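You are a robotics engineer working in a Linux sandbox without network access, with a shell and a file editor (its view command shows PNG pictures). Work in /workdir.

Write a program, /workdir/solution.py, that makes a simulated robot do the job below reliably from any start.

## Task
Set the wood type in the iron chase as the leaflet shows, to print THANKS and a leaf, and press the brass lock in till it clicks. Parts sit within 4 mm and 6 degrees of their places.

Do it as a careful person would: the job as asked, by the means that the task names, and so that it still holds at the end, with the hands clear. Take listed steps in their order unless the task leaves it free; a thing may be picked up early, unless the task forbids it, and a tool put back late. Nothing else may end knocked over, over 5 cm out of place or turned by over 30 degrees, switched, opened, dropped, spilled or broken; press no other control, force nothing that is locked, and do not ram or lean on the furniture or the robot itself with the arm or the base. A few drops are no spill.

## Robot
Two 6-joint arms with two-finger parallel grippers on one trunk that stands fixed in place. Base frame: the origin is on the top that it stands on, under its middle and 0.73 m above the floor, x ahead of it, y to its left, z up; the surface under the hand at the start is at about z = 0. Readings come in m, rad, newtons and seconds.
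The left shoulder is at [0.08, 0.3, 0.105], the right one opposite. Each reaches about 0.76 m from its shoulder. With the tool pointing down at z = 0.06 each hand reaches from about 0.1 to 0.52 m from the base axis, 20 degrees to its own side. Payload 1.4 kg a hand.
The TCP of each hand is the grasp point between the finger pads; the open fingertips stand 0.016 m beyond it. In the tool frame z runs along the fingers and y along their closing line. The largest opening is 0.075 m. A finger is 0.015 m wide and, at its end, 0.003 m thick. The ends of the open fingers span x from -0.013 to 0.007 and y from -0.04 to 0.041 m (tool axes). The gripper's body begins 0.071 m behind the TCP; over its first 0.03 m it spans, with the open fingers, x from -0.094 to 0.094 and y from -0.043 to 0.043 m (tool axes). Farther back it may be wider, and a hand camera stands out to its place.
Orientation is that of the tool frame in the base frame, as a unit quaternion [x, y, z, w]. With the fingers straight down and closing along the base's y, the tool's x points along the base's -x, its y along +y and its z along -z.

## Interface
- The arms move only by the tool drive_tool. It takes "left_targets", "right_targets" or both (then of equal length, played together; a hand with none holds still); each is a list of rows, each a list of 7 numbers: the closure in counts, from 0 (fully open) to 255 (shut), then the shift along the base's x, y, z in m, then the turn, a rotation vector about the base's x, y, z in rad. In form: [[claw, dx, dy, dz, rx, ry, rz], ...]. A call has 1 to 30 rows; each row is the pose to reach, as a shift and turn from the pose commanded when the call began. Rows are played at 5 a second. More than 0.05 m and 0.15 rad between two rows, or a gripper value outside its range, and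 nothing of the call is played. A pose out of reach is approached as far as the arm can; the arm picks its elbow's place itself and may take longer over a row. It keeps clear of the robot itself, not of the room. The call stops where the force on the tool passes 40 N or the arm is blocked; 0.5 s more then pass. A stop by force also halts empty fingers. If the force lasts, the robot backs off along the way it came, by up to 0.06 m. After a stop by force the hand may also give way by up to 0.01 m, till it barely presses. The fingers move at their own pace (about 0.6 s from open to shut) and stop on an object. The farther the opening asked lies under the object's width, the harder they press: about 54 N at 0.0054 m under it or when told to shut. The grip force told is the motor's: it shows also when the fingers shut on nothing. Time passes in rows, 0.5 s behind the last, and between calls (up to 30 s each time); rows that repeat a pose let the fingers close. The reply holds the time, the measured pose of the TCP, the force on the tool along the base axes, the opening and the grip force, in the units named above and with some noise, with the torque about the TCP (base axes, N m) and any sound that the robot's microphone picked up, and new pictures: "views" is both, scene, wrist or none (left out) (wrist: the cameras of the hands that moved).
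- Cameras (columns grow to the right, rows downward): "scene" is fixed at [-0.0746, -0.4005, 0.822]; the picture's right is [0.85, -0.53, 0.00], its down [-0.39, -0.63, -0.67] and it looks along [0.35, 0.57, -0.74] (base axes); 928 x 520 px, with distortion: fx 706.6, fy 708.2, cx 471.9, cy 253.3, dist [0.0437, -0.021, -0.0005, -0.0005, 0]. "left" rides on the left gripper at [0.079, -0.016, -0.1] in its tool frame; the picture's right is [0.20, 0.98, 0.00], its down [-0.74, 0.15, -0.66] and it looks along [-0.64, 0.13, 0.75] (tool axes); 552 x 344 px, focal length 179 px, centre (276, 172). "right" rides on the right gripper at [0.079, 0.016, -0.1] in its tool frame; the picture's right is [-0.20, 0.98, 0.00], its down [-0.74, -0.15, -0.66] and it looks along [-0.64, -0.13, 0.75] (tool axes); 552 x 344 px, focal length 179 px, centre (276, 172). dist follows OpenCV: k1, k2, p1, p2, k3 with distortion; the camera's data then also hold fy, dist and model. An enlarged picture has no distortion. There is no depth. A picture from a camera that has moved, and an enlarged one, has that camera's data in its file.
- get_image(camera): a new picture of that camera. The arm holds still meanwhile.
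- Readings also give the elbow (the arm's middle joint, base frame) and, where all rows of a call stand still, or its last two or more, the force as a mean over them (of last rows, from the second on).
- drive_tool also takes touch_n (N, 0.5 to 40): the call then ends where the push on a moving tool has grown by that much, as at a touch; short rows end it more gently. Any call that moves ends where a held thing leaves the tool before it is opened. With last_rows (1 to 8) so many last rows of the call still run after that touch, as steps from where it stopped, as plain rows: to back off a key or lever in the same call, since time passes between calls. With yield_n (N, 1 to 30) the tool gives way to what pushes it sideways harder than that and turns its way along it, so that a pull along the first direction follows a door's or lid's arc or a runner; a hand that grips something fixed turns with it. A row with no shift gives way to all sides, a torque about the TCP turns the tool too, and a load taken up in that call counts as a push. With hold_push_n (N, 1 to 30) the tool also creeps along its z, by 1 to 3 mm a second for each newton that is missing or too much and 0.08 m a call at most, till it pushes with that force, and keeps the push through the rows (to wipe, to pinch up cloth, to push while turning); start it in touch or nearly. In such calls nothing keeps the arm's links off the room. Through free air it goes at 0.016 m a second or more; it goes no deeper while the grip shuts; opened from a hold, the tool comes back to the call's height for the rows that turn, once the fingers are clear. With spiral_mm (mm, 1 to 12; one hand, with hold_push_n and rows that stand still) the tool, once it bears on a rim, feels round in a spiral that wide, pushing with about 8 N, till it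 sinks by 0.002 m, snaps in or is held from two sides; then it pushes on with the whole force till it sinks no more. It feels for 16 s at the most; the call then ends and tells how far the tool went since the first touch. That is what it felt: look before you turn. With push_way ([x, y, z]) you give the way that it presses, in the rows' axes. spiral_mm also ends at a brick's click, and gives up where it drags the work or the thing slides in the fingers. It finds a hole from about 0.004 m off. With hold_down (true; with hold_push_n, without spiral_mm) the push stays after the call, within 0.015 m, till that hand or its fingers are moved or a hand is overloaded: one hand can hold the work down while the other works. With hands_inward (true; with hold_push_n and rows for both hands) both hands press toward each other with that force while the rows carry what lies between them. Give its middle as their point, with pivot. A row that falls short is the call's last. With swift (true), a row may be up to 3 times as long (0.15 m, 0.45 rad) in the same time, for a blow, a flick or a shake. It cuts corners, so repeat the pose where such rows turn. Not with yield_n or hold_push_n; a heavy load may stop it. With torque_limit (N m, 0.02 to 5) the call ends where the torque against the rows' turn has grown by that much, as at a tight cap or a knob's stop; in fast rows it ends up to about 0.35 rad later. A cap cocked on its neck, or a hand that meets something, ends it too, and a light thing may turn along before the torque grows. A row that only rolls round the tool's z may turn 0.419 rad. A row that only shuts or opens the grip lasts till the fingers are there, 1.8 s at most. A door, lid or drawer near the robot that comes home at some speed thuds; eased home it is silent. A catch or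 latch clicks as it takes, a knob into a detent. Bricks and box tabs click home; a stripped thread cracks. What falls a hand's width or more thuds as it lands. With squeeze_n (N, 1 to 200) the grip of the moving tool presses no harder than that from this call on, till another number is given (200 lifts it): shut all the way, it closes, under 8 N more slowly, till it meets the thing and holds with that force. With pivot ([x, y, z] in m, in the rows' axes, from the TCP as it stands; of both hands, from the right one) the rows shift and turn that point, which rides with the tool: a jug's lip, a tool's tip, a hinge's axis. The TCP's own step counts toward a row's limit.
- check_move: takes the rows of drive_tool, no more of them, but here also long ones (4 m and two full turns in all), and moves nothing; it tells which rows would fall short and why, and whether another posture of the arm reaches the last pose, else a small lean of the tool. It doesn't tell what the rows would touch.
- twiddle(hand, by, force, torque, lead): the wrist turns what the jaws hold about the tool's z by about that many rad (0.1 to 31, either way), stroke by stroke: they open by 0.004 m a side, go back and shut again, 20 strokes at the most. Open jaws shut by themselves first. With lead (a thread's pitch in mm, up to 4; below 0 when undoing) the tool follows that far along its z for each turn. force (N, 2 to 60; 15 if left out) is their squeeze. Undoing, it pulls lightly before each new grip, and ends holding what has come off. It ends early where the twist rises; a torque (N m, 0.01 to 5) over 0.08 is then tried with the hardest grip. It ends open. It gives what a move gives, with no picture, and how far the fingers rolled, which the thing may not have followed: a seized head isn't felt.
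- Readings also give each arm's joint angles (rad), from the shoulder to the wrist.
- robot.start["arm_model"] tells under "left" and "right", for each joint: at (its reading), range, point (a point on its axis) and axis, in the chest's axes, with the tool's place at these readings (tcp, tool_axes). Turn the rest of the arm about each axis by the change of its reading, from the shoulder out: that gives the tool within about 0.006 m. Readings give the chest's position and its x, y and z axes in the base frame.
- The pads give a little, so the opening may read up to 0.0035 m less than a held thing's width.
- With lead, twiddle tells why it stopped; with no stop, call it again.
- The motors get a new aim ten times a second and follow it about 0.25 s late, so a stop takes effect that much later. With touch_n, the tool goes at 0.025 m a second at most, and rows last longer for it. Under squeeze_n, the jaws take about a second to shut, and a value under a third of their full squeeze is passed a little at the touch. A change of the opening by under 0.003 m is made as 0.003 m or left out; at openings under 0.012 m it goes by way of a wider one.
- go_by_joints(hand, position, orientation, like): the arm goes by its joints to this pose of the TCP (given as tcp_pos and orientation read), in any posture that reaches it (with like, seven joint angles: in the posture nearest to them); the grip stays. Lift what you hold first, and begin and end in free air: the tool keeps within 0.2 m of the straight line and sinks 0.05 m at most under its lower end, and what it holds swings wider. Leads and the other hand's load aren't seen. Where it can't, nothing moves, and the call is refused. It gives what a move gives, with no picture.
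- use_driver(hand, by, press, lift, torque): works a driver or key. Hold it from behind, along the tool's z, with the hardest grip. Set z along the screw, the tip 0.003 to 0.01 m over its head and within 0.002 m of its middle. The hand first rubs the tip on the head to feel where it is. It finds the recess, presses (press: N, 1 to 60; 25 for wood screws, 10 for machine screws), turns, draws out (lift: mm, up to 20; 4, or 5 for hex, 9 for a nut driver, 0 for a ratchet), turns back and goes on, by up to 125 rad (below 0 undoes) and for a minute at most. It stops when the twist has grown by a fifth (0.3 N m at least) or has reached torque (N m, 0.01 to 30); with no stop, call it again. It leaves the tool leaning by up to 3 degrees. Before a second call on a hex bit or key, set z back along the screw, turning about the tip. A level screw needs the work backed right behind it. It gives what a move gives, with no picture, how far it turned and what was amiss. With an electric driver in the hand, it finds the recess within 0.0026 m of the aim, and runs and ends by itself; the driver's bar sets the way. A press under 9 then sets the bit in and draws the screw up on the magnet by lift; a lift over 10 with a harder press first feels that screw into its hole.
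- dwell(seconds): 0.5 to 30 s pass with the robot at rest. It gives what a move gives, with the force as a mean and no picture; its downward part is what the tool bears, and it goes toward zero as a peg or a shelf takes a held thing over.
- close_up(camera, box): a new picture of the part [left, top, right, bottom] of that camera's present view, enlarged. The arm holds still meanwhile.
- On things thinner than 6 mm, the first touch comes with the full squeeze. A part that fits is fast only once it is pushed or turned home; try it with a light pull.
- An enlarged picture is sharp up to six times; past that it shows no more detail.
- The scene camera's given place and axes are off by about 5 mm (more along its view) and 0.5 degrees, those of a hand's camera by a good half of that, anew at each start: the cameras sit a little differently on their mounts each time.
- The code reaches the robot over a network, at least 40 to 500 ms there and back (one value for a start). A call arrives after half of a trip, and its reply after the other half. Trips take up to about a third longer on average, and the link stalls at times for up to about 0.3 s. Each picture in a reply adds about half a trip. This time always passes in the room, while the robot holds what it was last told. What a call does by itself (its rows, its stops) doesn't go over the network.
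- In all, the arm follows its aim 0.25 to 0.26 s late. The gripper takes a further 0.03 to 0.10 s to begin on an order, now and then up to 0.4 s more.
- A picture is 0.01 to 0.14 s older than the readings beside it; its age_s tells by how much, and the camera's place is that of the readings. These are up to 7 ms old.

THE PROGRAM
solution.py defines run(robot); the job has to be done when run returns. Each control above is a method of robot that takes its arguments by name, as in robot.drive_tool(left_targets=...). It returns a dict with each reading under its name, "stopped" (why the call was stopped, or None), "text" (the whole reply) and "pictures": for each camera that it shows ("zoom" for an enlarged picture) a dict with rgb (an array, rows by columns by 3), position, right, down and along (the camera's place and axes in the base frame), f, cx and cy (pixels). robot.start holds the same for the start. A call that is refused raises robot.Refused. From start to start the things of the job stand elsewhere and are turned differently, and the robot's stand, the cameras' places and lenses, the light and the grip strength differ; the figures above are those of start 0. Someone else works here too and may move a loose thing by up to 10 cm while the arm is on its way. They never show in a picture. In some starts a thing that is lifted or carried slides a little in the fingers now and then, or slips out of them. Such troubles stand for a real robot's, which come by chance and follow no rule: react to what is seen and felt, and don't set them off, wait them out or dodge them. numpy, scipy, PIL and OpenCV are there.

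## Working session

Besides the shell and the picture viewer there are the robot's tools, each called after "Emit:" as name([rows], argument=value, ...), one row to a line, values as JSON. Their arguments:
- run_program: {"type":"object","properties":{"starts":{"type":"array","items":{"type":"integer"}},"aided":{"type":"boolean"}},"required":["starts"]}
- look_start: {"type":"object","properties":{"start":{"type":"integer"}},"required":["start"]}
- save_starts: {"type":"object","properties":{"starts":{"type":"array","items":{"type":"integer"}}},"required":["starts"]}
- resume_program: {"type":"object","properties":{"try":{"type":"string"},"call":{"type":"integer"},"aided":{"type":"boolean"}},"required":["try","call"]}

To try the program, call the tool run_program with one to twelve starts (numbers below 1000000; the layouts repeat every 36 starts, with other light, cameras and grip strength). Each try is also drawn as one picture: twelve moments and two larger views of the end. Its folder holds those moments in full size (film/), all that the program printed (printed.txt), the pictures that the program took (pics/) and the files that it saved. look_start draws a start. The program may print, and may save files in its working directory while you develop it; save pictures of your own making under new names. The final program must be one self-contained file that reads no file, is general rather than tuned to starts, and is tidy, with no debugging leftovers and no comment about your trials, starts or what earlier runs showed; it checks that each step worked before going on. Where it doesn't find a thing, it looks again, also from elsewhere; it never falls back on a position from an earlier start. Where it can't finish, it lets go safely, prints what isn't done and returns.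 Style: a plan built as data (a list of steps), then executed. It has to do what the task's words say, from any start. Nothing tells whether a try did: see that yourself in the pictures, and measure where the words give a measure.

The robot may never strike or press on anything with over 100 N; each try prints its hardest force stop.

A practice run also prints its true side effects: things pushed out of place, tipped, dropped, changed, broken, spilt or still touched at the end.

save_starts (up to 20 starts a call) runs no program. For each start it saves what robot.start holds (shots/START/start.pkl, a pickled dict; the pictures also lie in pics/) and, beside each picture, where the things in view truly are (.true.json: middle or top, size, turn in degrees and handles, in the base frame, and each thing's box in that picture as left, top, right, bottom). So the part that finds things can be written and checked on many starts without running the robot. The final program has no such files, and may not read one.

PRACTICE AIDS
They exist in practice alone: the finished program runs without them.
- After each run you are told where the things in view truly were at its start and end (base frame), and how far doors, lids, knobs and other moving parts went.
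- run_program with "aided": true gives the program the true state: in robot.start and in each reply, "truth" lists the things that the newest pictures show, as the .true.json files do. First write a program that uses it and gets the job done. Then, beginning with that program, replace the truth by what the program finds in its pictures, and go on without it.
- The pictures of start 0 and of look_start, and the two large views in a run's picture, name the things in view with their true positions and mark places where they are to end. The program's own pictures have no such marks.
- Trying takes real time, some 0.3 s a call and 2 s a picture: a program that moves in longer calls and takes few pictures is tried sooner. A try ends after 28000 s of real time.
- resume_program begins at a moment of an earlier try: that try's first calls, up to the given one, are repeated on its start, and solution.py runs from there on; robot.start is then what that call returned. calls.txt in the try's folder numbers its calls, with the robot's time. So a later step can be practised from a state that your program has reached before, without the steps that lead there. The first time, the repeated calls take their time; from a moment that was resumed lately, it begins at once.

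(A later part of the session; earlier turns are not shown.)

```bash
cd /workdir && cat src/p5.py
```

```text
# ---------------------------------------------------------------------------------------------
# Finding things
# ---------------------------------------------------------------------------------------------

SEEN, SURE = 0.55, 0.8      # scores from which a sighting counts, and needs no second look


def cube(point, half):
    return point + grid([-half, half], [-half, half], [-15 * MM, 15 * MM])


def locate(view, shape, guess, covariance, others=()):
    """Fits a shape near a guess: straight away if it is close, else after a search."""
    fits = [fit(view, shape, guess, 4 * covariance, others)]
    if fits[0].support < 0.85:
        start = search(view, shape, guess, covariance, others)
        fits.append(fit(view, shape, start, 4 * covariance, others))
    return max(fits, key=lambda found: found.support)


class Scout:
    """Moves the hands about, and keeps the room's record up to date with the three cameras."""

    def __init__(self, robot):
        self.scene, self.hands = Scene(robot), [Hand(robot, "left"), Hand(robot, "right")]
        self.room = Room(self.hands)
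        self.busy = None            # the hand that is away from its resting place
        self.evidence = {}          # how well the chase, the leaflet and the walls have shown

    # -- moving about --

    def travel(self, hand, goal):
        """Takes a hand over everything to a pose, or to travelling height above it."""
        if self.busy not in (None, hand):
            self.rest(self.busy)
        self.busy, above = hand, hand.lifted(goal)
        hand.rise()
        start = hand.lifted(hand.pose)
        routes = self.room.routes(hand, start, above)
        route = next((poses for poses in routes if hand.can_follow([*poses, goal])), None)
        if route is None:
            self.room.setbacks += [(hand, goal)] * 3
            raise Trouble(f"the {hand.side} hand has no clear way to {where(goal)}")
        try:
            hand.follow(route)
        except Blocked:
            self.room.setbacks += [(hand, goal)] * 3
            reached = np.argmin([np.linalg.norm(twist_between(hand.pose, pose)) for pose in route])
            back = [start, *route[:reached]][::-1]
            hand.follow(straight(hand.pose, back[0], 30 * MM) + back[1:])
            raise
        if np.linalg.norm(twist_between(hand.pose, above)[3:]) > 6 * MM:
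            hand.settle(above, tolerance=6 * MM, tries=2)
        hand.command = hand.reading

    def arrives(self, hand, lookout):
        """Takes an open hand to a place to look from; returns whether it got there."""
        try:
            self.travel(hand, lookout)
        except Trouble:
            return False
        hand.grip(WIDEST)
        hand.calibrate()
        return True

    def rest(self, hand):
        self.travel(hand, hand.home)
        self.busy = None

    def look_about(self, centre, radius):
        """Takes the hands to one lookout after another, each time to see most of what has not
        been seen around a centre.  Yields each hand when it is there, then the scene camera."""
        room = self.room
        cells = np.array([cell for cell in grid(TABLE_X[::12], TABLE_Y[::12], [15 * MM])
                          if room.on_table(cell)])
        wanted = np.exp(-np.linalg.norm(cells[:, :2] - centre[:2], axis=1) / radius)
        ways, shown = room.lookouts(cells)
        for _ in range(16):
            gains = shown @ wanted * [1 if hand is self.busy else 0.7 for hand, _ in ways]
            easy = (i for i in np.argsort(-gains) if room.strain(*ways[i], WIDEST) < EASY)
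            best = next(easy, None)
            if best is None:
                return
            (hand, pose), seen = ways[best], shown[best].copy()
            shown[best] = False
            if room.leaflet is not None:
                self.register(hand)
            if self.arrives(hand, pose):
                yield hand
                yield self.scene
                wanted[seen] *= 0.05

    # -- the things that stay put --

    def survey(self, _):
        """Finds the chase, the leaflet, the walls and the parts, from scratch."""
        room = self.room = Room(self.hands)
        self.evidence = {}
        for eye in (self.scene, *self.hands):
            eye.unlearn()
        self.study(self.scene, self.scene.look())
        if self.busy:
            self.rest(self.busy)
        for hand in self.hands:
            hand.line(hand.home, step=30 * MM)
            hand.calibrate()
        for eye in itertools.chain([self.scene], self.look_about(np.array([0.3, 0]), 0.4)):
            self.study(eye, eye.look())
            if room.chase is not None and self.evidence.get("leaflet", 0) > 0.2:
                break
        if room.chase is None:
            raise Trouble("the chase was not seen from anywhere")
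        middle = room.chase[:3, 3]
        for hand in sorted(self.hands, key=lambda hand: np.linalg.norm(hand.arm.base - middle)):
            self.register(hand)
            if "chase" in self.evidence:
                break
        else:
            raise Trouble(f"from close by, no chase shows at {where(room.chase)}")
        self.search(room.unset(), middle)

    def study(self, eye, view):
        """Looks for the chase, the leaflet and the walls in a wide view."""
        room = self.room
        if room.chase is None or not eye.registered:
            found = find_chase(view, (0.6 if eye is self.scene else 3) * DEG, room.chase)
            if found and room.chase is None:
                room.chase = levelled(eye.learn(view, found, levelled(found.pose), STANDING))
                eye.learn(view, fit(view, CHASE, room.chase, spread(1 * DEG, 3 * MM)), room.chase)
                eye.registered = True
            elif found:
                flipped = found.pose[:3, 0] @ room.chase[:3, 0] < 0
                eye.learn(view, found, room.chase @ turn(z=np.pi * flipped))
                eye.registered = True
        if not eye.registered:
            return
        if self.evidence.get("leaflet", 0) < 0.3:
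            foot, score = find_leaflet(view)
            if score > self.evidence.get("leaflet", 0.14):
                room.leaflet, self.evidence["leaflet"] = foot, score
        for side in (-1, 1):
            distance, depth = find_wall(view, room.chase, side)
            wall = room.chase @ turn(z=np.pi * (side < 0)) @ shift(x=distance + 10 * MM)
            key = round(wall[1, 0])
            if wall[:3, 3] @ wall[:3, 0] > 0.43 and depth > self.evidence.get(key, 0.06):
                room.walls[key], self.evidence[key] = wall, depth
        room.overseen |= eye is self.scene

    def register(self, hand):
        """Has a hand look at the chase from close by, to learn how its own readings err."""
        if hand.oriented:
            return
        hand.oriented, room = True, self.room
        for roll in np.array([-40, 40, -80, 80]) * DEG * hand.mirror:
            pose = hand.from_polar(0, 0.22, LOOK_HIGH, roll)
            if not hand.clarity and room.strain(hand, pose, WIDEST) < EASY:
                self.arrives(hand, pose)        # to see its fingertips before another ground
        poses = [tool_pose(room.chase[:3, 3] + turn(z=yaw)[:3, :3] @ (-back, 0, LOOK_HIGH), yaw)
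                 for back in (0.05, 0.09, 0.14, 0.2, 0.27, 0.35, 0.45)
                 for yaw in (yaw_of(room.chase) + np.pi / 2, hand.arm.bearing(room.chase[:3, 3]))]
        for pose in [pose for pose in poses if room.strain(hand, pose, WIDEST) < 0.5][:3]:
            if not self.arrives(hand, pose):
                continue
            hand.registered = False
            self.study(hand, hand.look())
            if hand.registered:
                view = hand.look(carry(room.chase, CHASE.corners * 1.15))
                if self.sight_chase(hand, view):
                    self.evidence["chase"] = 1.0
                    if not room.seated:
                        self.find_pin(view)
                    return

    def sight_chase(self, hand, view):
        """Learns where a hand is from the chase; returns whether that showed as expected."""
        chase = self.room.chase
        covariance = hand.uncertainty(chase[:3, 3]) + spread(0.1 * DEG, 0.3 * MM)
        found = locate(view, CHASE, chase, covariance, self.room.bodies()[1:] + hand.bodies())
        good = found.support > 0.6 and found.count > 40
        if good:
            hand.learn(view, found, chase)
        return good

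    def follow_chase(self, hand):
        """Sights the chase in a wide view, and notes its new place if it has been moved."""
        room, view = self.room, hand.look()
        if self.sight_chase(hand, view):
            return
        view.hide_bodies(hand.bodies(), 2 * MM)
        found = find_chase(view, 1 * DEG, room.chase)
        if found is None:
            raise Trouble(f"the chase does not show at {where(room.chase)}")
        flipped = found.pose[:3, 0] @ room.chase[:3, 0] < 0
        move = levelled(found.pose) @ turn(z=np.pi * flipped) @ inverse(room.chase)
        room.chase = move @ room.chase
        room.seated = {name: move @ pose for name, pose in room.seated.items()}
        hand.learn(view, found, room.chase)

    def find_pin(self, view):
        """Turns the chase's frame round if the brass pin shows at its other end."""
        patch = plane(*[np.arange(-3, 3.1, 0.5) * MM] * 2, 0).reshape(-1, 3) + PIN
        here, there = (view.at(view.wood * view.clear, view.project(carry(pose, patch))).mean()
                       for pose in (self.room.chase, self.room.chase @ turn(z=np.pi)))
        if there > here + 0.2:
            self.room.chase = self.room.chase @ turn(z=np.pi)

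    # -- the parts --

    def confirm(self, eye, view, part, guess, tilt, depth):
        """A sighting of a part whose colour, outline and edges agree with a guess, or None.
        The guess may be off by about `tilt`, and by `depth` along the line of sight.  Sheen
        changes a colour, so it is not asked for again where the part has been seen before."""
        known = self.room.find(part)
        if not (self.sure(known) and apart(known.pose, guess) < 25 * MM
                or part.tints[0] < view.tint(carry(guess, part.corners)) < part.tints[1]):
            return None
        swing, ray = eye.uncertainty(guess[:3, 3]), (guess[:3, 3] - view.eye) / view.eye[2]
        covariance = spread((tilt, tilt, max(tilt, 4 * DEG)), (2 * MM, 2 * MM, 0.5 * MM))
        covariance[:2, :2] += swing[:2, :2]
        covariance[3:, 3:] += (swing[5, 5] + depth ** 2) * np.outer(ray, ray)
        found = locate(view, part, guess, covariance, self.room.around(guess))
        likeness = match(view, carry(found.pose, part.middle), part, [found.pose], 1)[0].score
        score = ((likeness + found.support) / 2 - 0.04 * (tilt_of(found.pose) > 1)
                 - 0.15 * (not self.room.could_rest(part, found.pose))
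                 - 30 * max(0, self.room.sunk(part, found.pose) - 3 * MM))
        if found.support > 0.8 and found.count > 40 and score > SEEN:
            return Sighting(part, found.pose, score, found)
        return None

    def identify(self, eye, view, spot, reach, fallen=None):
        """Which part lies near a spot, and how; None if none does.  All stand upright on the
        table, but the part `fallen` may lie any way up."""
        guesses = recognise(view, spot, self.room.unset(), reach)
        sightings = best_first(self.confirm(eye, view, guess.part, guess.pose, 0.3 * DEG, 0)
                               for guess in guesses[:3]
                               if guess.score > max(0.3, guesses[0].score - 0.15))
        over_chase = self.room.over_chase(spot)
        plain = sightings and sightings[0].score > 0.85 and not over_chase
        if fallen and not plain and view.tint(cube(spot, (8 + reach) * MM)):
            ray = spot - view.eye
            spot = spot + ray * ((28 if over_chase else 13) * MM - spot[2]) / ray[2]
            sightings += [self.confirm(eye, view, fallen, guess.pose, 6 * DEG, 8 * MM)
                          for guess in recognise_fallen(view, spot, fallen, reach)
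                          if guess.score > 0.3]
        return next(iter(best_first(sightings)), None)

    def record(self, view, seen):
        """Notes a sighting from afar, unless there is a better one of that spot."""
        part, room = seen.part, self.room
        if part.lies_flat(seen.pose):
            ray = seen.pose[:3, 3] - view.eye
            seen.pose = part.laid_flat(shift(*-ray * part.lowest(seen.pose) / ray[2]) @ seen.pose)
        rivals = [old for old in room.loose if apart(old.pose, seen.pose) < 17 * MM]
        if all(old.score < seen.score + 0.1 for old in rivals):
            room.note(seen)

    def scan(self, eye, fallen):
        """Looks closely at everything of a part's colour that an eye sees and that isn't known."""
        room, view, zoom = self.room, eye.look(), None
        self.study(eye, view)
        if not eye.registered:
            return
        if room.leaflet is not None:
            half, slant = LEAFLET_HALF_WIDTH, LEAFLET_SLANT
            view.hide(carry(leaflet_face(room.leaflet),
                            [(-half, 0, 0), (half, 0, 0), (half, slant, 0), (-half, slant, 0)]))
        known = [(seen.part, seen.pose) for seen in room.loose if self.sure(seen)]
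        known += [(PARTS[name], pose) for name, pose in room.seated.items()]
        view.hide_bodies(known, 4 * MM)
        for spot in [spot for spot in wood_spots(view) if room.on_table(spot)][:14]:
            if not 0.7 < view.tint(cube(spot, 12 * MM)) < 2.7:
                continue
            if zoom is None or not zoom.inside(zoom.project(cube(spot, 25 * MM))).all():
                zoom = eye.look(cube(spot, 40 * MM))
            missing = None if self.sure(room.find(fallen)) else fallen
            seen = self.identify(eye, zoom, spot, 12, missing)
            if seen:
                self.record(zoom, seen)

    def sure(self, seen):
        return seen is not None and seen.score > SURE and seen is self.room.find(seen.part)

    def search(self, parts, centre, fallen=None):
        """Looks from one place after another till these parts have been seen; returns whether
        they were."""
        first = [eye for eye in (self.busy, self.scene) if eye]
        eyes = itertools.chain(first, self.look_about(centre, 0.1 if fallen else 0.2))
        while not all(self.room.find(part) for part in parts):
            eye = next(eyes, None)
            if eye is None:
                return False
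            self.scan(eye, fallen)
        return True

    def sight(self, hand, part, pose, reach):
        """Looks again at a loose part from close by; returns its pose, or raises if it is gone."""
        room, spot, seen = self.room, carry(pose, part.middle), None
        view = hand.look(cube(spot, (20 + reach) * MM))
        if tilt_of(pose) > 1 * DEG or not part.lies_flat(pose):
            guess = match(view, spot, part, [pose], reach)[0].pose
            seen = self.confirm(hand, view, part, guess, 3 * DEG, 3 * MM)
        if not seen or seen.score < SURE:
            other = self.identify(hand, view, spot, reach, part)
            seen = other if not seen or (other and other.score > seen.score + 0.05) else seen
        room.forget(pose)
        if seen:
            seen.pose = seen.part.nearest(self.anchor(hand, view, seen.part, seen.fit), pose)
            room.note(seen)
        if not seen or seen.part is not part:
            raise Trouble(f"the {part.name} is no longer at {where(pose)}")
        if angle_between(seen.pose, pose) > 25 * DEG:
            raise Trouble(f"the {part.name} lies otherwise than it seemed")
        return seen.pose

    @staticmethod
    def anchor(hand, view, part, found):
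        """The pose of a fitted part.  If it lies on the table, the hand learns from that."""
        if not part.lies_flat(found.pose):
            return found.pose
        return part.laid_flat(hand.learn(view, found, part.laid_flat(found.pose), STANDING))

    def make_out(self, seen):
        """Looks at a fallen part from all sides, to tell which way its face is turned."""
        part, stand = seen.part, seen.pose @ seen.part.foot(seen.pose)
        poses = [stand @ turn(z=quarter * np.pi / 2) @ inverse(foot)
                 for foot in part.feet for quarter in range(4)]
        scores = np.array([0.03 * pose[2, 2] for pose in poses])
        for quarter in range(4):
            way = self.room.side_view(part, seen.pose, yaw_of(stand) + quarter * np.pi / 2)
            if way:
                self.register(way[0])
            if way and self.arrives(*way):
                spot = carry(seen.pose, part.middle)
                view = way[0].look(cube(spot, 35 * MM))
                scores += [like.score + hole_shows(view, like)
                           for like in match(view, spot, part, poses, 10)]
        if scores.max() > SEEN:
            self.room.note(Sighting(part, poses[scores.argmax()], 1.0, all_round=True))
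```

```bash
cd /workdir && cat src/p6.py
```

```text
# ---------------------------------------------------------------------------------------------
# The job
# ---------------------------------------------------------------------------------------------

IN_FINGERS = spread((0.7 * DEG, 2.5 * DEG, 0.7 * DEG), (2 * MM, 0.5 * MM, 2 * MM))
SLID = spread((1 * DEG, 7 * DEG, 1 * DEG), (3 * MM, 0.5 * MM, 3 * MM))
IN_POCKET = spread((0.5 * DEG, 0.5 * DEG, 1.5 * DEG), (1.2 * MM, 0.7 * MM, 0.5 * MM))
LET_GO = spread(2 * DEG, (2 * MM, 0.7 * MM, 2 * MM))


class Job(Scout):
    """The steps of the plan, and the handling that they are made of."""

    def __init__(self, robot):
        super().__init__(robot)
        self.last_seen = {}         # where each part was when it was last handled or aimed at
        self.fallen = set()         # the parts that may have turned over unseen

    # -- taking and leaving --

    def take(self, grasp, pose):
        """Comes down on a part by sight, grips it and lifts it."""
        hand, part, room = grasp.hand, grasp.part, self.room
        expected = room.taking(grasp, pose)
        self.register(hand)
        hand.grip(grasp.opening)
        self.travel(hand, pose @ grasp.tool)
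        hand.calibrate()
        hand.grip(grasp.opening)
        if room.over_chase(pose[:3, 3]):
            self.follow_chase(hand)
        with room.attempt(hand, pose @ grasp.tool):
            pose = self.sight(hand, part, pose, 22)
        if room.taking(grasp, pose) > expected + 2:
            raise Trouble(f"there is less room around the {part.name} than it seemed")
        with room.attempt(hand, pose @ grasp.tool):
            if apart(hand.pose, hand.lifted(pose @ grasp.tool)) > 10 * MM:
                self.travel(hand, pose @ grasp.tool)
                pose = self.sight(hand, part, pose, 8)
            pose = self.come_down(grasp, pose)
            held = inverse(hand.pose) @ pose
            hand.grip(0)
            width = hand.opening + 1.5 * MM
            if not grasp.width - 3.5 * MM < width < grasp.span + 3.5 * MM:
                raise Trouble(f"the fingers closed to {hand.opening:.3f} m on the {part.name}")
        hand.load, hand.grasp, hand.held = part, grasp, grasp.gripped(held, width)
        room.forget(pose)
        self.fallen.discard(part)
        hand.rise()
        self.watch(hand, chase=False)

    def come_down(self, grasp, pose):
        """Brings the open fingers from above to either side of a part; returns the part's pose."""
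        hand, part = grasp.hand, grasp.part
        for _ in range(3):
            above = shift(*(pose @ grasp.foot)[:3, 2] * 20 * MM)
            hand.settle(above @ pose @ grasp.tool, tries=2)
            pose = self.sight(hand, part, pose, 8)
            miss = twist_between(hand.pose, above @ pose @ grasp.tool)
            if np.linalg.norm(miss[3:5]) < 0.4 * grasp.gap and np.linalg.norm(miss[:3]) < 3 * DEG:
                break
        if np.linalg.norm(miss[3:5]) > grasp.gap:
            raise Trouble(f"the hand would not come over the {part.name}")
        for _ in range(3):
            hand.settle(pose @ grasp.tool, tries=2)
            view = hand.look(cube(carry(pose, part.middle), 24 * MM))
            found = locate(view, part, pose, spread(1 * DEG, 1.5 * MM), self.room.around(pose))
            if found.support < 0.5:
                raise Trouble(f"the {part.name} is not between the fingers")
            pose = self.anchor(hand, view, part, found)
            miss = (inverse(hand.pose) @ pose @ grasp.tool)[:3, 3]
            if np.linalg.norm(miss) < 2.2 * MM:
                break
            if hand.lag > 7 * MM:       # a finger stands on something, such as the chase's rim
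                hand.relax(0.7)
                break
        if abs(miss[0]) > 4 * MM or abs(miss[1]) > grasp.gap or miss[2] > grasp.depth - 4.5 * MM:
            raise Trouble(f"the fingers did not get down beside the {part.name}")
        return pose

    def watch(self, hand, chase=True):
        """Measures how the load sits in the fingers, and where it is against the chase."""
        part, room = hand.load, self.room
        if not hand.holds():
            raise Trouble(f"the {part.name} has slipped out of the fingers")
        pose = hand.pose @ hand.held
        points = carry(pose, part.corners * [1.3, 1.3, 1.15])
        if chase:
            along = carry(inverse(room.chase), pose[:3, 3])[0] + np.array([-48, 34]) * MM
            section = grid(along, [-38 * MM, 38 * MM], [FLOOR, RIM])
            points = np.vstack([points, carry(room.chase, section)])
        view = hand.look(points)
        if chase:
            self.sight_row(hand, view)
        tool = hand.pose
        pose = tool @ hand.held
        others, play = room.around(pose), IN_FINGERS / (100 if chase else 1)
        found = fit(view, part, pose, in_base_axes(play, tool), others)
        if found.support < 0.75:
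            slid = locate(view, part, pose, in_base_axes(SLID, tool), others)
            if slid.support > found.support + 0.12 and slid.count > found.count + 10:
                found = slid
        if found.support < 0.4:
            raise Trouble(f"the {part.name} does not show in the fingers as it should")
        hand.held = inverse(tool) @ found.pose
        return found.pose

    @staticmethod
    def release(hand, gap=GRIP_GAP):
        """Opens the fingers and draws them up and away from the part."""
        hand.load = None
        hand.grip(hand.opening + 2 * gap)
        hand.relax()
        hand.rise()

    def is_free(self, hand, place):
        """Whether the table is bare around a place beneath the load."""
        steps = np.arange(-28, 29, 2) * MM
        points = plane(place[0, 3] + steps, place[1, 3] + steps, 8 * MM)
        view = hand.look(points.reshape(-1, 3))
        view.hide_bodies(hand.bodies(), 6 * MM)
        return (view.flatten(view.colour * view.clear, points) > 0.3).mean() < 0.04

    def leave(self, hand, place):
        """Stands the load on the table, at a place or at the next best that is free."""
        part, room = hand.load, self.room
        for _ in range(4):
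            tool = place @ hand.grasp.tool
            self.travel(hand, tool)
            if self.is_free(hand, place):
                break
            room.clutter.append(np.r_[place[:3, 3], 20 * MM])
            place = room.stopover([(0, hand.grasp)], place)[1]
        hand.line(raised(tool, 8 * MM - part.lowest(tool @ hand.held)))
        self.put_down(hand)

    def put_down(self, hand):
        """Lowers the load straight down till it stands, and lets go."""
        part = hand.load
        hand.line(raised(hand.pose, -part.lowest(hand.pose @ hand.held) - 10 * MM), step=3 * MM)
        pose = part.laid_flat(hand.pose @ hand.held)
        hand.relax()
        self.release(hand)
        self.room.note(Sighting(part, pose, 1.0, all_round=part not in self.fallen))

    # -- setting --

    def sight_row(self, hand, view):
        """Learns where a hand is from the chase and from the last type set in it."""
        room = self.room
        self.sight_chase(hand, view)
        for age, (name, place) in enumerate(list(room.seated.items())[:-3:-1]):
            covariance = hand.uncertainty(place[:3, 3]) + in_base_axes(IN_POCKET, place)
            found = locate(view, PARTS[name], place, covariance, room.around(place) + hand.bodies())
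            if found.support > 0.7 and found.count > 40:
                slack = spread(np.array([0.5, 0.5, 3]) * DEG, np.array([0.2 + age, 2, 0.3]) * MM)
                hand.learn(view, found, place, in_base_axes(slack, place))
                return

    def miss(self, pose, goal):
        """The twist from a pose to a goal, in the chase's axes."""
        return (twist_between(pose, goal).reshape(2, 3) @ self.room.chase[:3, :3]).ravel()

    def nudge(self, hand, twist, step=3 * MM):
        """Moves the load by a twist in the chase's axes."""
        twist = (np.reshape(twist, (2, 3)) @ self.room.chase[:3, :3].T).ravel()
        hand.line(moved(hand.pose @ hand.held, twist) @ inverse(hand.held), step)

    def line_up(self, hand, goal, along):
        """Brings the load by sight, in ever smaller steps down, to just above a place in the
        pocket, and within `along` of it along the row.  Returns its pose."""
        pose = self.watch(hand)
        for number, height in enumerate(np.array([18, 11, 7, 5, 4, 4, 4, 4]) * MM):
            miss = self.miss(pose, raised(goal, RIM - FLOOR + height))
            small = np.array([1.2 * DEG, 1.2 * DEG, 0.7 * DEG, along / 2, 0.2 * MM, 0])
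            if number:
                miss = np.where(np.abs(miss) < small, 0, miss) * [1, 1, 1, 0.85, 0.85, 1]
                miss[5] = min(miss[5], 0) if miss[5] < 2.5 * MM else miss[5]
            self.nudge(hand, miss, step=6 * MM)
            pose = self.watch(hand)
            miss = np.abs(self.miss(pose, goal))
            if (miss[4] + miss[2] * hand.load.width / 2 < 0.6 * MM and miss[3] < along
                    and miss[:2].max() < 2 * DEG and pose[2, 3] < RIM + 7.5 * MM):
                break
        return pose

    def sink(self, hand, goal, along):
        """Lowers the load into the pocket; returns its pose, or None if it stays on the rim."""
        pose = self.line_up(hand, goal, along)
        miss = self.miss(pose, raised(goal, RIM - FLOOR - 5 * MM))
        self.nudge(hand, miss * [0, 0, 0, 0, 0.7, 1], step=2 * MM)
        for _ in range(4):
            pose = self.watch(hand)
            if pose[2, 3] < RIM - 2.5 * MM:
                return pose
            miss = self.miss(pose, goal)
            miss *= [0, 0, 1, abs(miss[3]) > along / 2, 1.3, 0]
            self.nudge(hand, miss + [0, 0, 0, 0, 0, -2 * MM], step=1 * MM)
        hand.relax()
        self.nudge(hand, (0, 0, 0, 0, 0, 12 * MM))
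        return None

    def insert(self, hand):
        """Sets the load in the pocket a little off the row, slides it up to the row, and lets go.
        The lock goes straight down on its pin."""
        part, room = hand.load, self.room
        self.travel(hand, room.setting(hand.grasp)[1] @ inverse(hand.held))
        self.follow_chase(hand)
        slot, locking = part.nearest(room.slot(part), hand.pose @ hand.held), part.name == "lock"
        spare = PIN[0] - 3 * MM - carry(inverse(room.chase), slot[:3, 3])[0] - part.width / 2
        gap = -0.2 * MM if locking else min(9 * MM, spare / 2)
        for _ in range(4):
            pose = self.sink(hand, shift(*room.chase[:3, 0] * gap) @ slot,
                             0.5 * MM if locking else gap / 2.5)
            if pose is not None:
                break
        else:
            self.fallen.add(part)
            raise Trouble(f"the {part.name} stays on the chase's rim")
        if not locking:
            self.nudge(hand, (0, 0, 0, 0, 0, min(0, FLOOR + 4 * MM - pose[2, 3])))
            self.nudge(hand, (0, 0, 0, self.miss(pose, slot)[3] - 10 * MM, 0, 0), step=2 * MM)
            self.watch(hand)
            hand.relax(0.3)
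        self.nudge(hand, (0, 0, 0, 0, 0, FLOOR - 2.5 * MM - (hand.pose @ hand.held)[2, 3]))
        self.watch(hand)
        hand.relax(0.4)
        self.release(hand, 6 * MM)
        room.seated[part.name] = slot
        if self.faults(hand, list(room.seated)[-2:])[-1:] == [part.name]:
            room.unseat(part.name)
            raise Trouble(f"the {part.name} does not sit as it should")

    def faults(self, hand, names):
        """Measures parts in the chase from where a hand is; returns those that sit amiss."""
        room, faulty = self.room, []
        self.follow_chase(hand)
        view = hand.look(np.vstack([cube(room.seated[name][:3, 3] + [0, 0, 10 * MM], 40 * MM)
                                    for name in names]))
        self.sight_chase(hand, view)
        for name in names:
            part, pose = PARTS[name], room.seated[name]
            found = locate(view, part, pose, in_base_axes(LET_GO, pose), room.around(pose))
            *turns, along, _, rise = self.miss(part.nearest(room.slot(part), pose), found.pose)
            if found.support > 0.7:
                room.seated[name] = levelled(found.pose, FLOOR)
            slack = (2 if name == ROW[-1] else 4) * MM      # the last must leave room for the lock
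            amiss = np.abs(turns).max() > 6 * DEG or abs(along) > slack or rise > 5 * MM
            if found.support < 0.7 or amiss:
                faulty.append(name)
        return faulty

    def recover(self):
        """After some trouble: frees the busy hand of its load and lifts it clear."""
        hand = self.busy
        if hand is None:
            return
        hand.relax()
        if hand.holds():
            pose = hand.pose @ hand.held
            self.leave(hand, self.room.stopover([(0, hand.grasp)], pose)[1])
            return
        lost, hand.load = hand.load, None
        if hand.claw == 255:
            hand.grip(min(WIDEST, max(hand.opening, DEPTH) + 2 * GRIP_GAP))
        if lost:
            self.last_seen[lost] = hand.pose @ hand.held
            self.fallen.add(lost)
        hand.rise()

    def fetch(self, part):
        """Finds a part that is not in its place yet; returns its pose."""
        room = self.room
        centre = np.r_[carry(self.last_seen.get(part, room.chase), part.middle)[:2], 20 * MM]
        if not room.find(part) and part in self.fallen and self.busy:
            view = self.busy.look(cube(centre, 45 * MM))
            seen = self.identify(self.busy, view, centre, 22, part)
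            if seen:
                self.record(view, seen)
        if not self.search([part], centre, part):
            for seen in room.loose:
                seen.score = min(seen.score, SEEN)
            if not self.search([part], room.chase[:3, 3], part):
                return None
        seen = room.find(part)
        hidden = tilt_of(seen.pose) > 1 or (part in self.fallen and not part.glyph)
        if hidden and not seen.all_round and part.lies_flat(seen.pose):
            self.make_out(seen)
        self.last_seen[part] = room.find(part).pose
        return room.find(part).pose

    def handle(self, part, aside=False):
        """Brings a part from wherever it lies into the chase, or else (`aside`) onto the table."""
        for _ in range(8):
            try:
                self.recover()
                pose = self.fetch(part)
                if pose is None:
                    break
                grasp, stopover = self.room.plan(part, pose, aside)
                self.take(grasp, pose)
                if stopover is None:
                    return self.insert(grasp.hand)
                self.leave(grasp.hand, stopover)
                if aside:
                    return None
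            except MISHAPS as trouble:
                print(f"{part.name}: {trouble}; trying again")
        failed = "taken" if self.room.find(part) else "found"
        raise Trouble(f"the {part.name} could not be {failed}")

    # -- the steps of the plan --

    def set(self, name):
        self.handle(PARTS[name])

    def review(self):
        """Looks along the whole row from its side; returns the parts that sit amiss."""
        room, faulty = self.room, []
        names = list(room.seated)
        for group in (names[:4], names[4:]):
            middle = np.mean([room.seated[name][:3, 3] for name in group], axis=0) * [1, 1, 0]
            ways = [(hand, tool_pose(middle + turn(z=yaw)[:3, :3] @ (25 * MM, 0, 0.085), yaw))
                    for hand in self.hands
                    for yaw in yaw_of(room.chase) + np.arange(0, 360, 45) * DEG]
            hand, tool = min(ways, key=lambda way: room.effort(*way, WIDEST)
                             + (way[0] is not self.busy) + abs(way[1][:3, 0] @ room.chase[:3, 0]))
            self.register(hand)
            self.travel(hand, tool)
            hand.grip(WIDEST)
            doubtful = self.faults(hand, group)
            if doubtful:
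                hand.line(raised(hand.pose, 20 * MM))
                faulty += self.faults(hand, doubtful)
        return faulty

    def proofread(self, _):
        """Checks the row before it is locked, and sets it anew from the first fault on."""
        room = self.room
        for _ in range(3):
            for name in ROW:
                if name not in room.seated:
                    self.set(name)
            faulty = self.review()
            if not faulty:
                return
            print("Setting anew from the", faulty[0], "on")
            for name in reversed(ROW[ROW.index(faulty[0]):]):
                room.unseat(name)
                if name != faulty[0]:
                    self.handle(PARTS[name], aside=True)
        raise Trouble("the row will not come right")

    def press(self, name):
        """Presses the lock down with the shut fingertips, harder each time, till it clicks."""
        room = self.room
        for force in (20, 26, 30):
            if name not in room.seated:
                self.set(name)
            top = room.seated[name] @ shift(z=PARTS[name].height)
            tools = [top @ turn(z=yaw) @ DOWN @ shift(-2 * MM, 0, -TIP) for yaw in (0, np.pi)]
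            ways = itertools.product(self.hands, tools)
            hand, tool = min(ways, key=lambda way: room.effort(*way, 0)
                             + 0.1 * np.linalg.norm(twist_between(way[0].pose, way[1])))
            self.register(hand)
            self.travel(hand, tool)
            hand.grip(0)
            self.follow_chase(hand)
            for height in (12 * MM, 6 * MM):
                self.sight_row(hand, hand.look(cube(top[:3, 3], 45 * MM)))
                hand.settle(raised(tool, height), tries=2)
            hand.push(force)
            hand.rise()
            if any(each.clicked for each in self.hands):
                return
            if name in self.review():
                room.unseat(name)
        raise Trouble("the lock did not click")

    def inspect(self, _):
        """Looks the finished row over."""
        faulty = self.review()
        if faulty:
            raise Trouble(f"these do not seem to sit as they should: {', '.join(faulty)}")

    def perform(self, action, name):
        """Does a step of the plan, with two more tries if there is trouble."""
        for tries_left in (2, 1, 0):
            try:
                self.recover()
                return getattr(self, action)(name)
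            except MISHAPS as trouble:
                if not tries_left:
                    raise
                print(f"{action}: {trouble}; trying again")

    def finish(self):
        """Lets go of whatever is held and takes the hands clear."""
        for tries_left in range(4, -1, -1):
            try:
                if not tries_left and self.busy and self.busy.holds():
                    self.put_down(self.busy)
                self.recover()
                if self.busy:
                    self.rest(self.busy)
                return
            except MISHAPS as trouble:
                print(f"While clearing the hands: {trouble}")


def run(robot):
    job, steps = Job(robot), list(PLAN)
    try:
        while steps:
            job.perform(*steps[0])
            steps.pop(0)
        print("The type is set and the lock has clicked home.")
    except Exception as trouble:
        left = ", ".join(" ".join(filter(None, step)) for step in steps)
        print(f"Stopped: {trouble}. Not done: {left}.")
    finally:
        job.finish()
```

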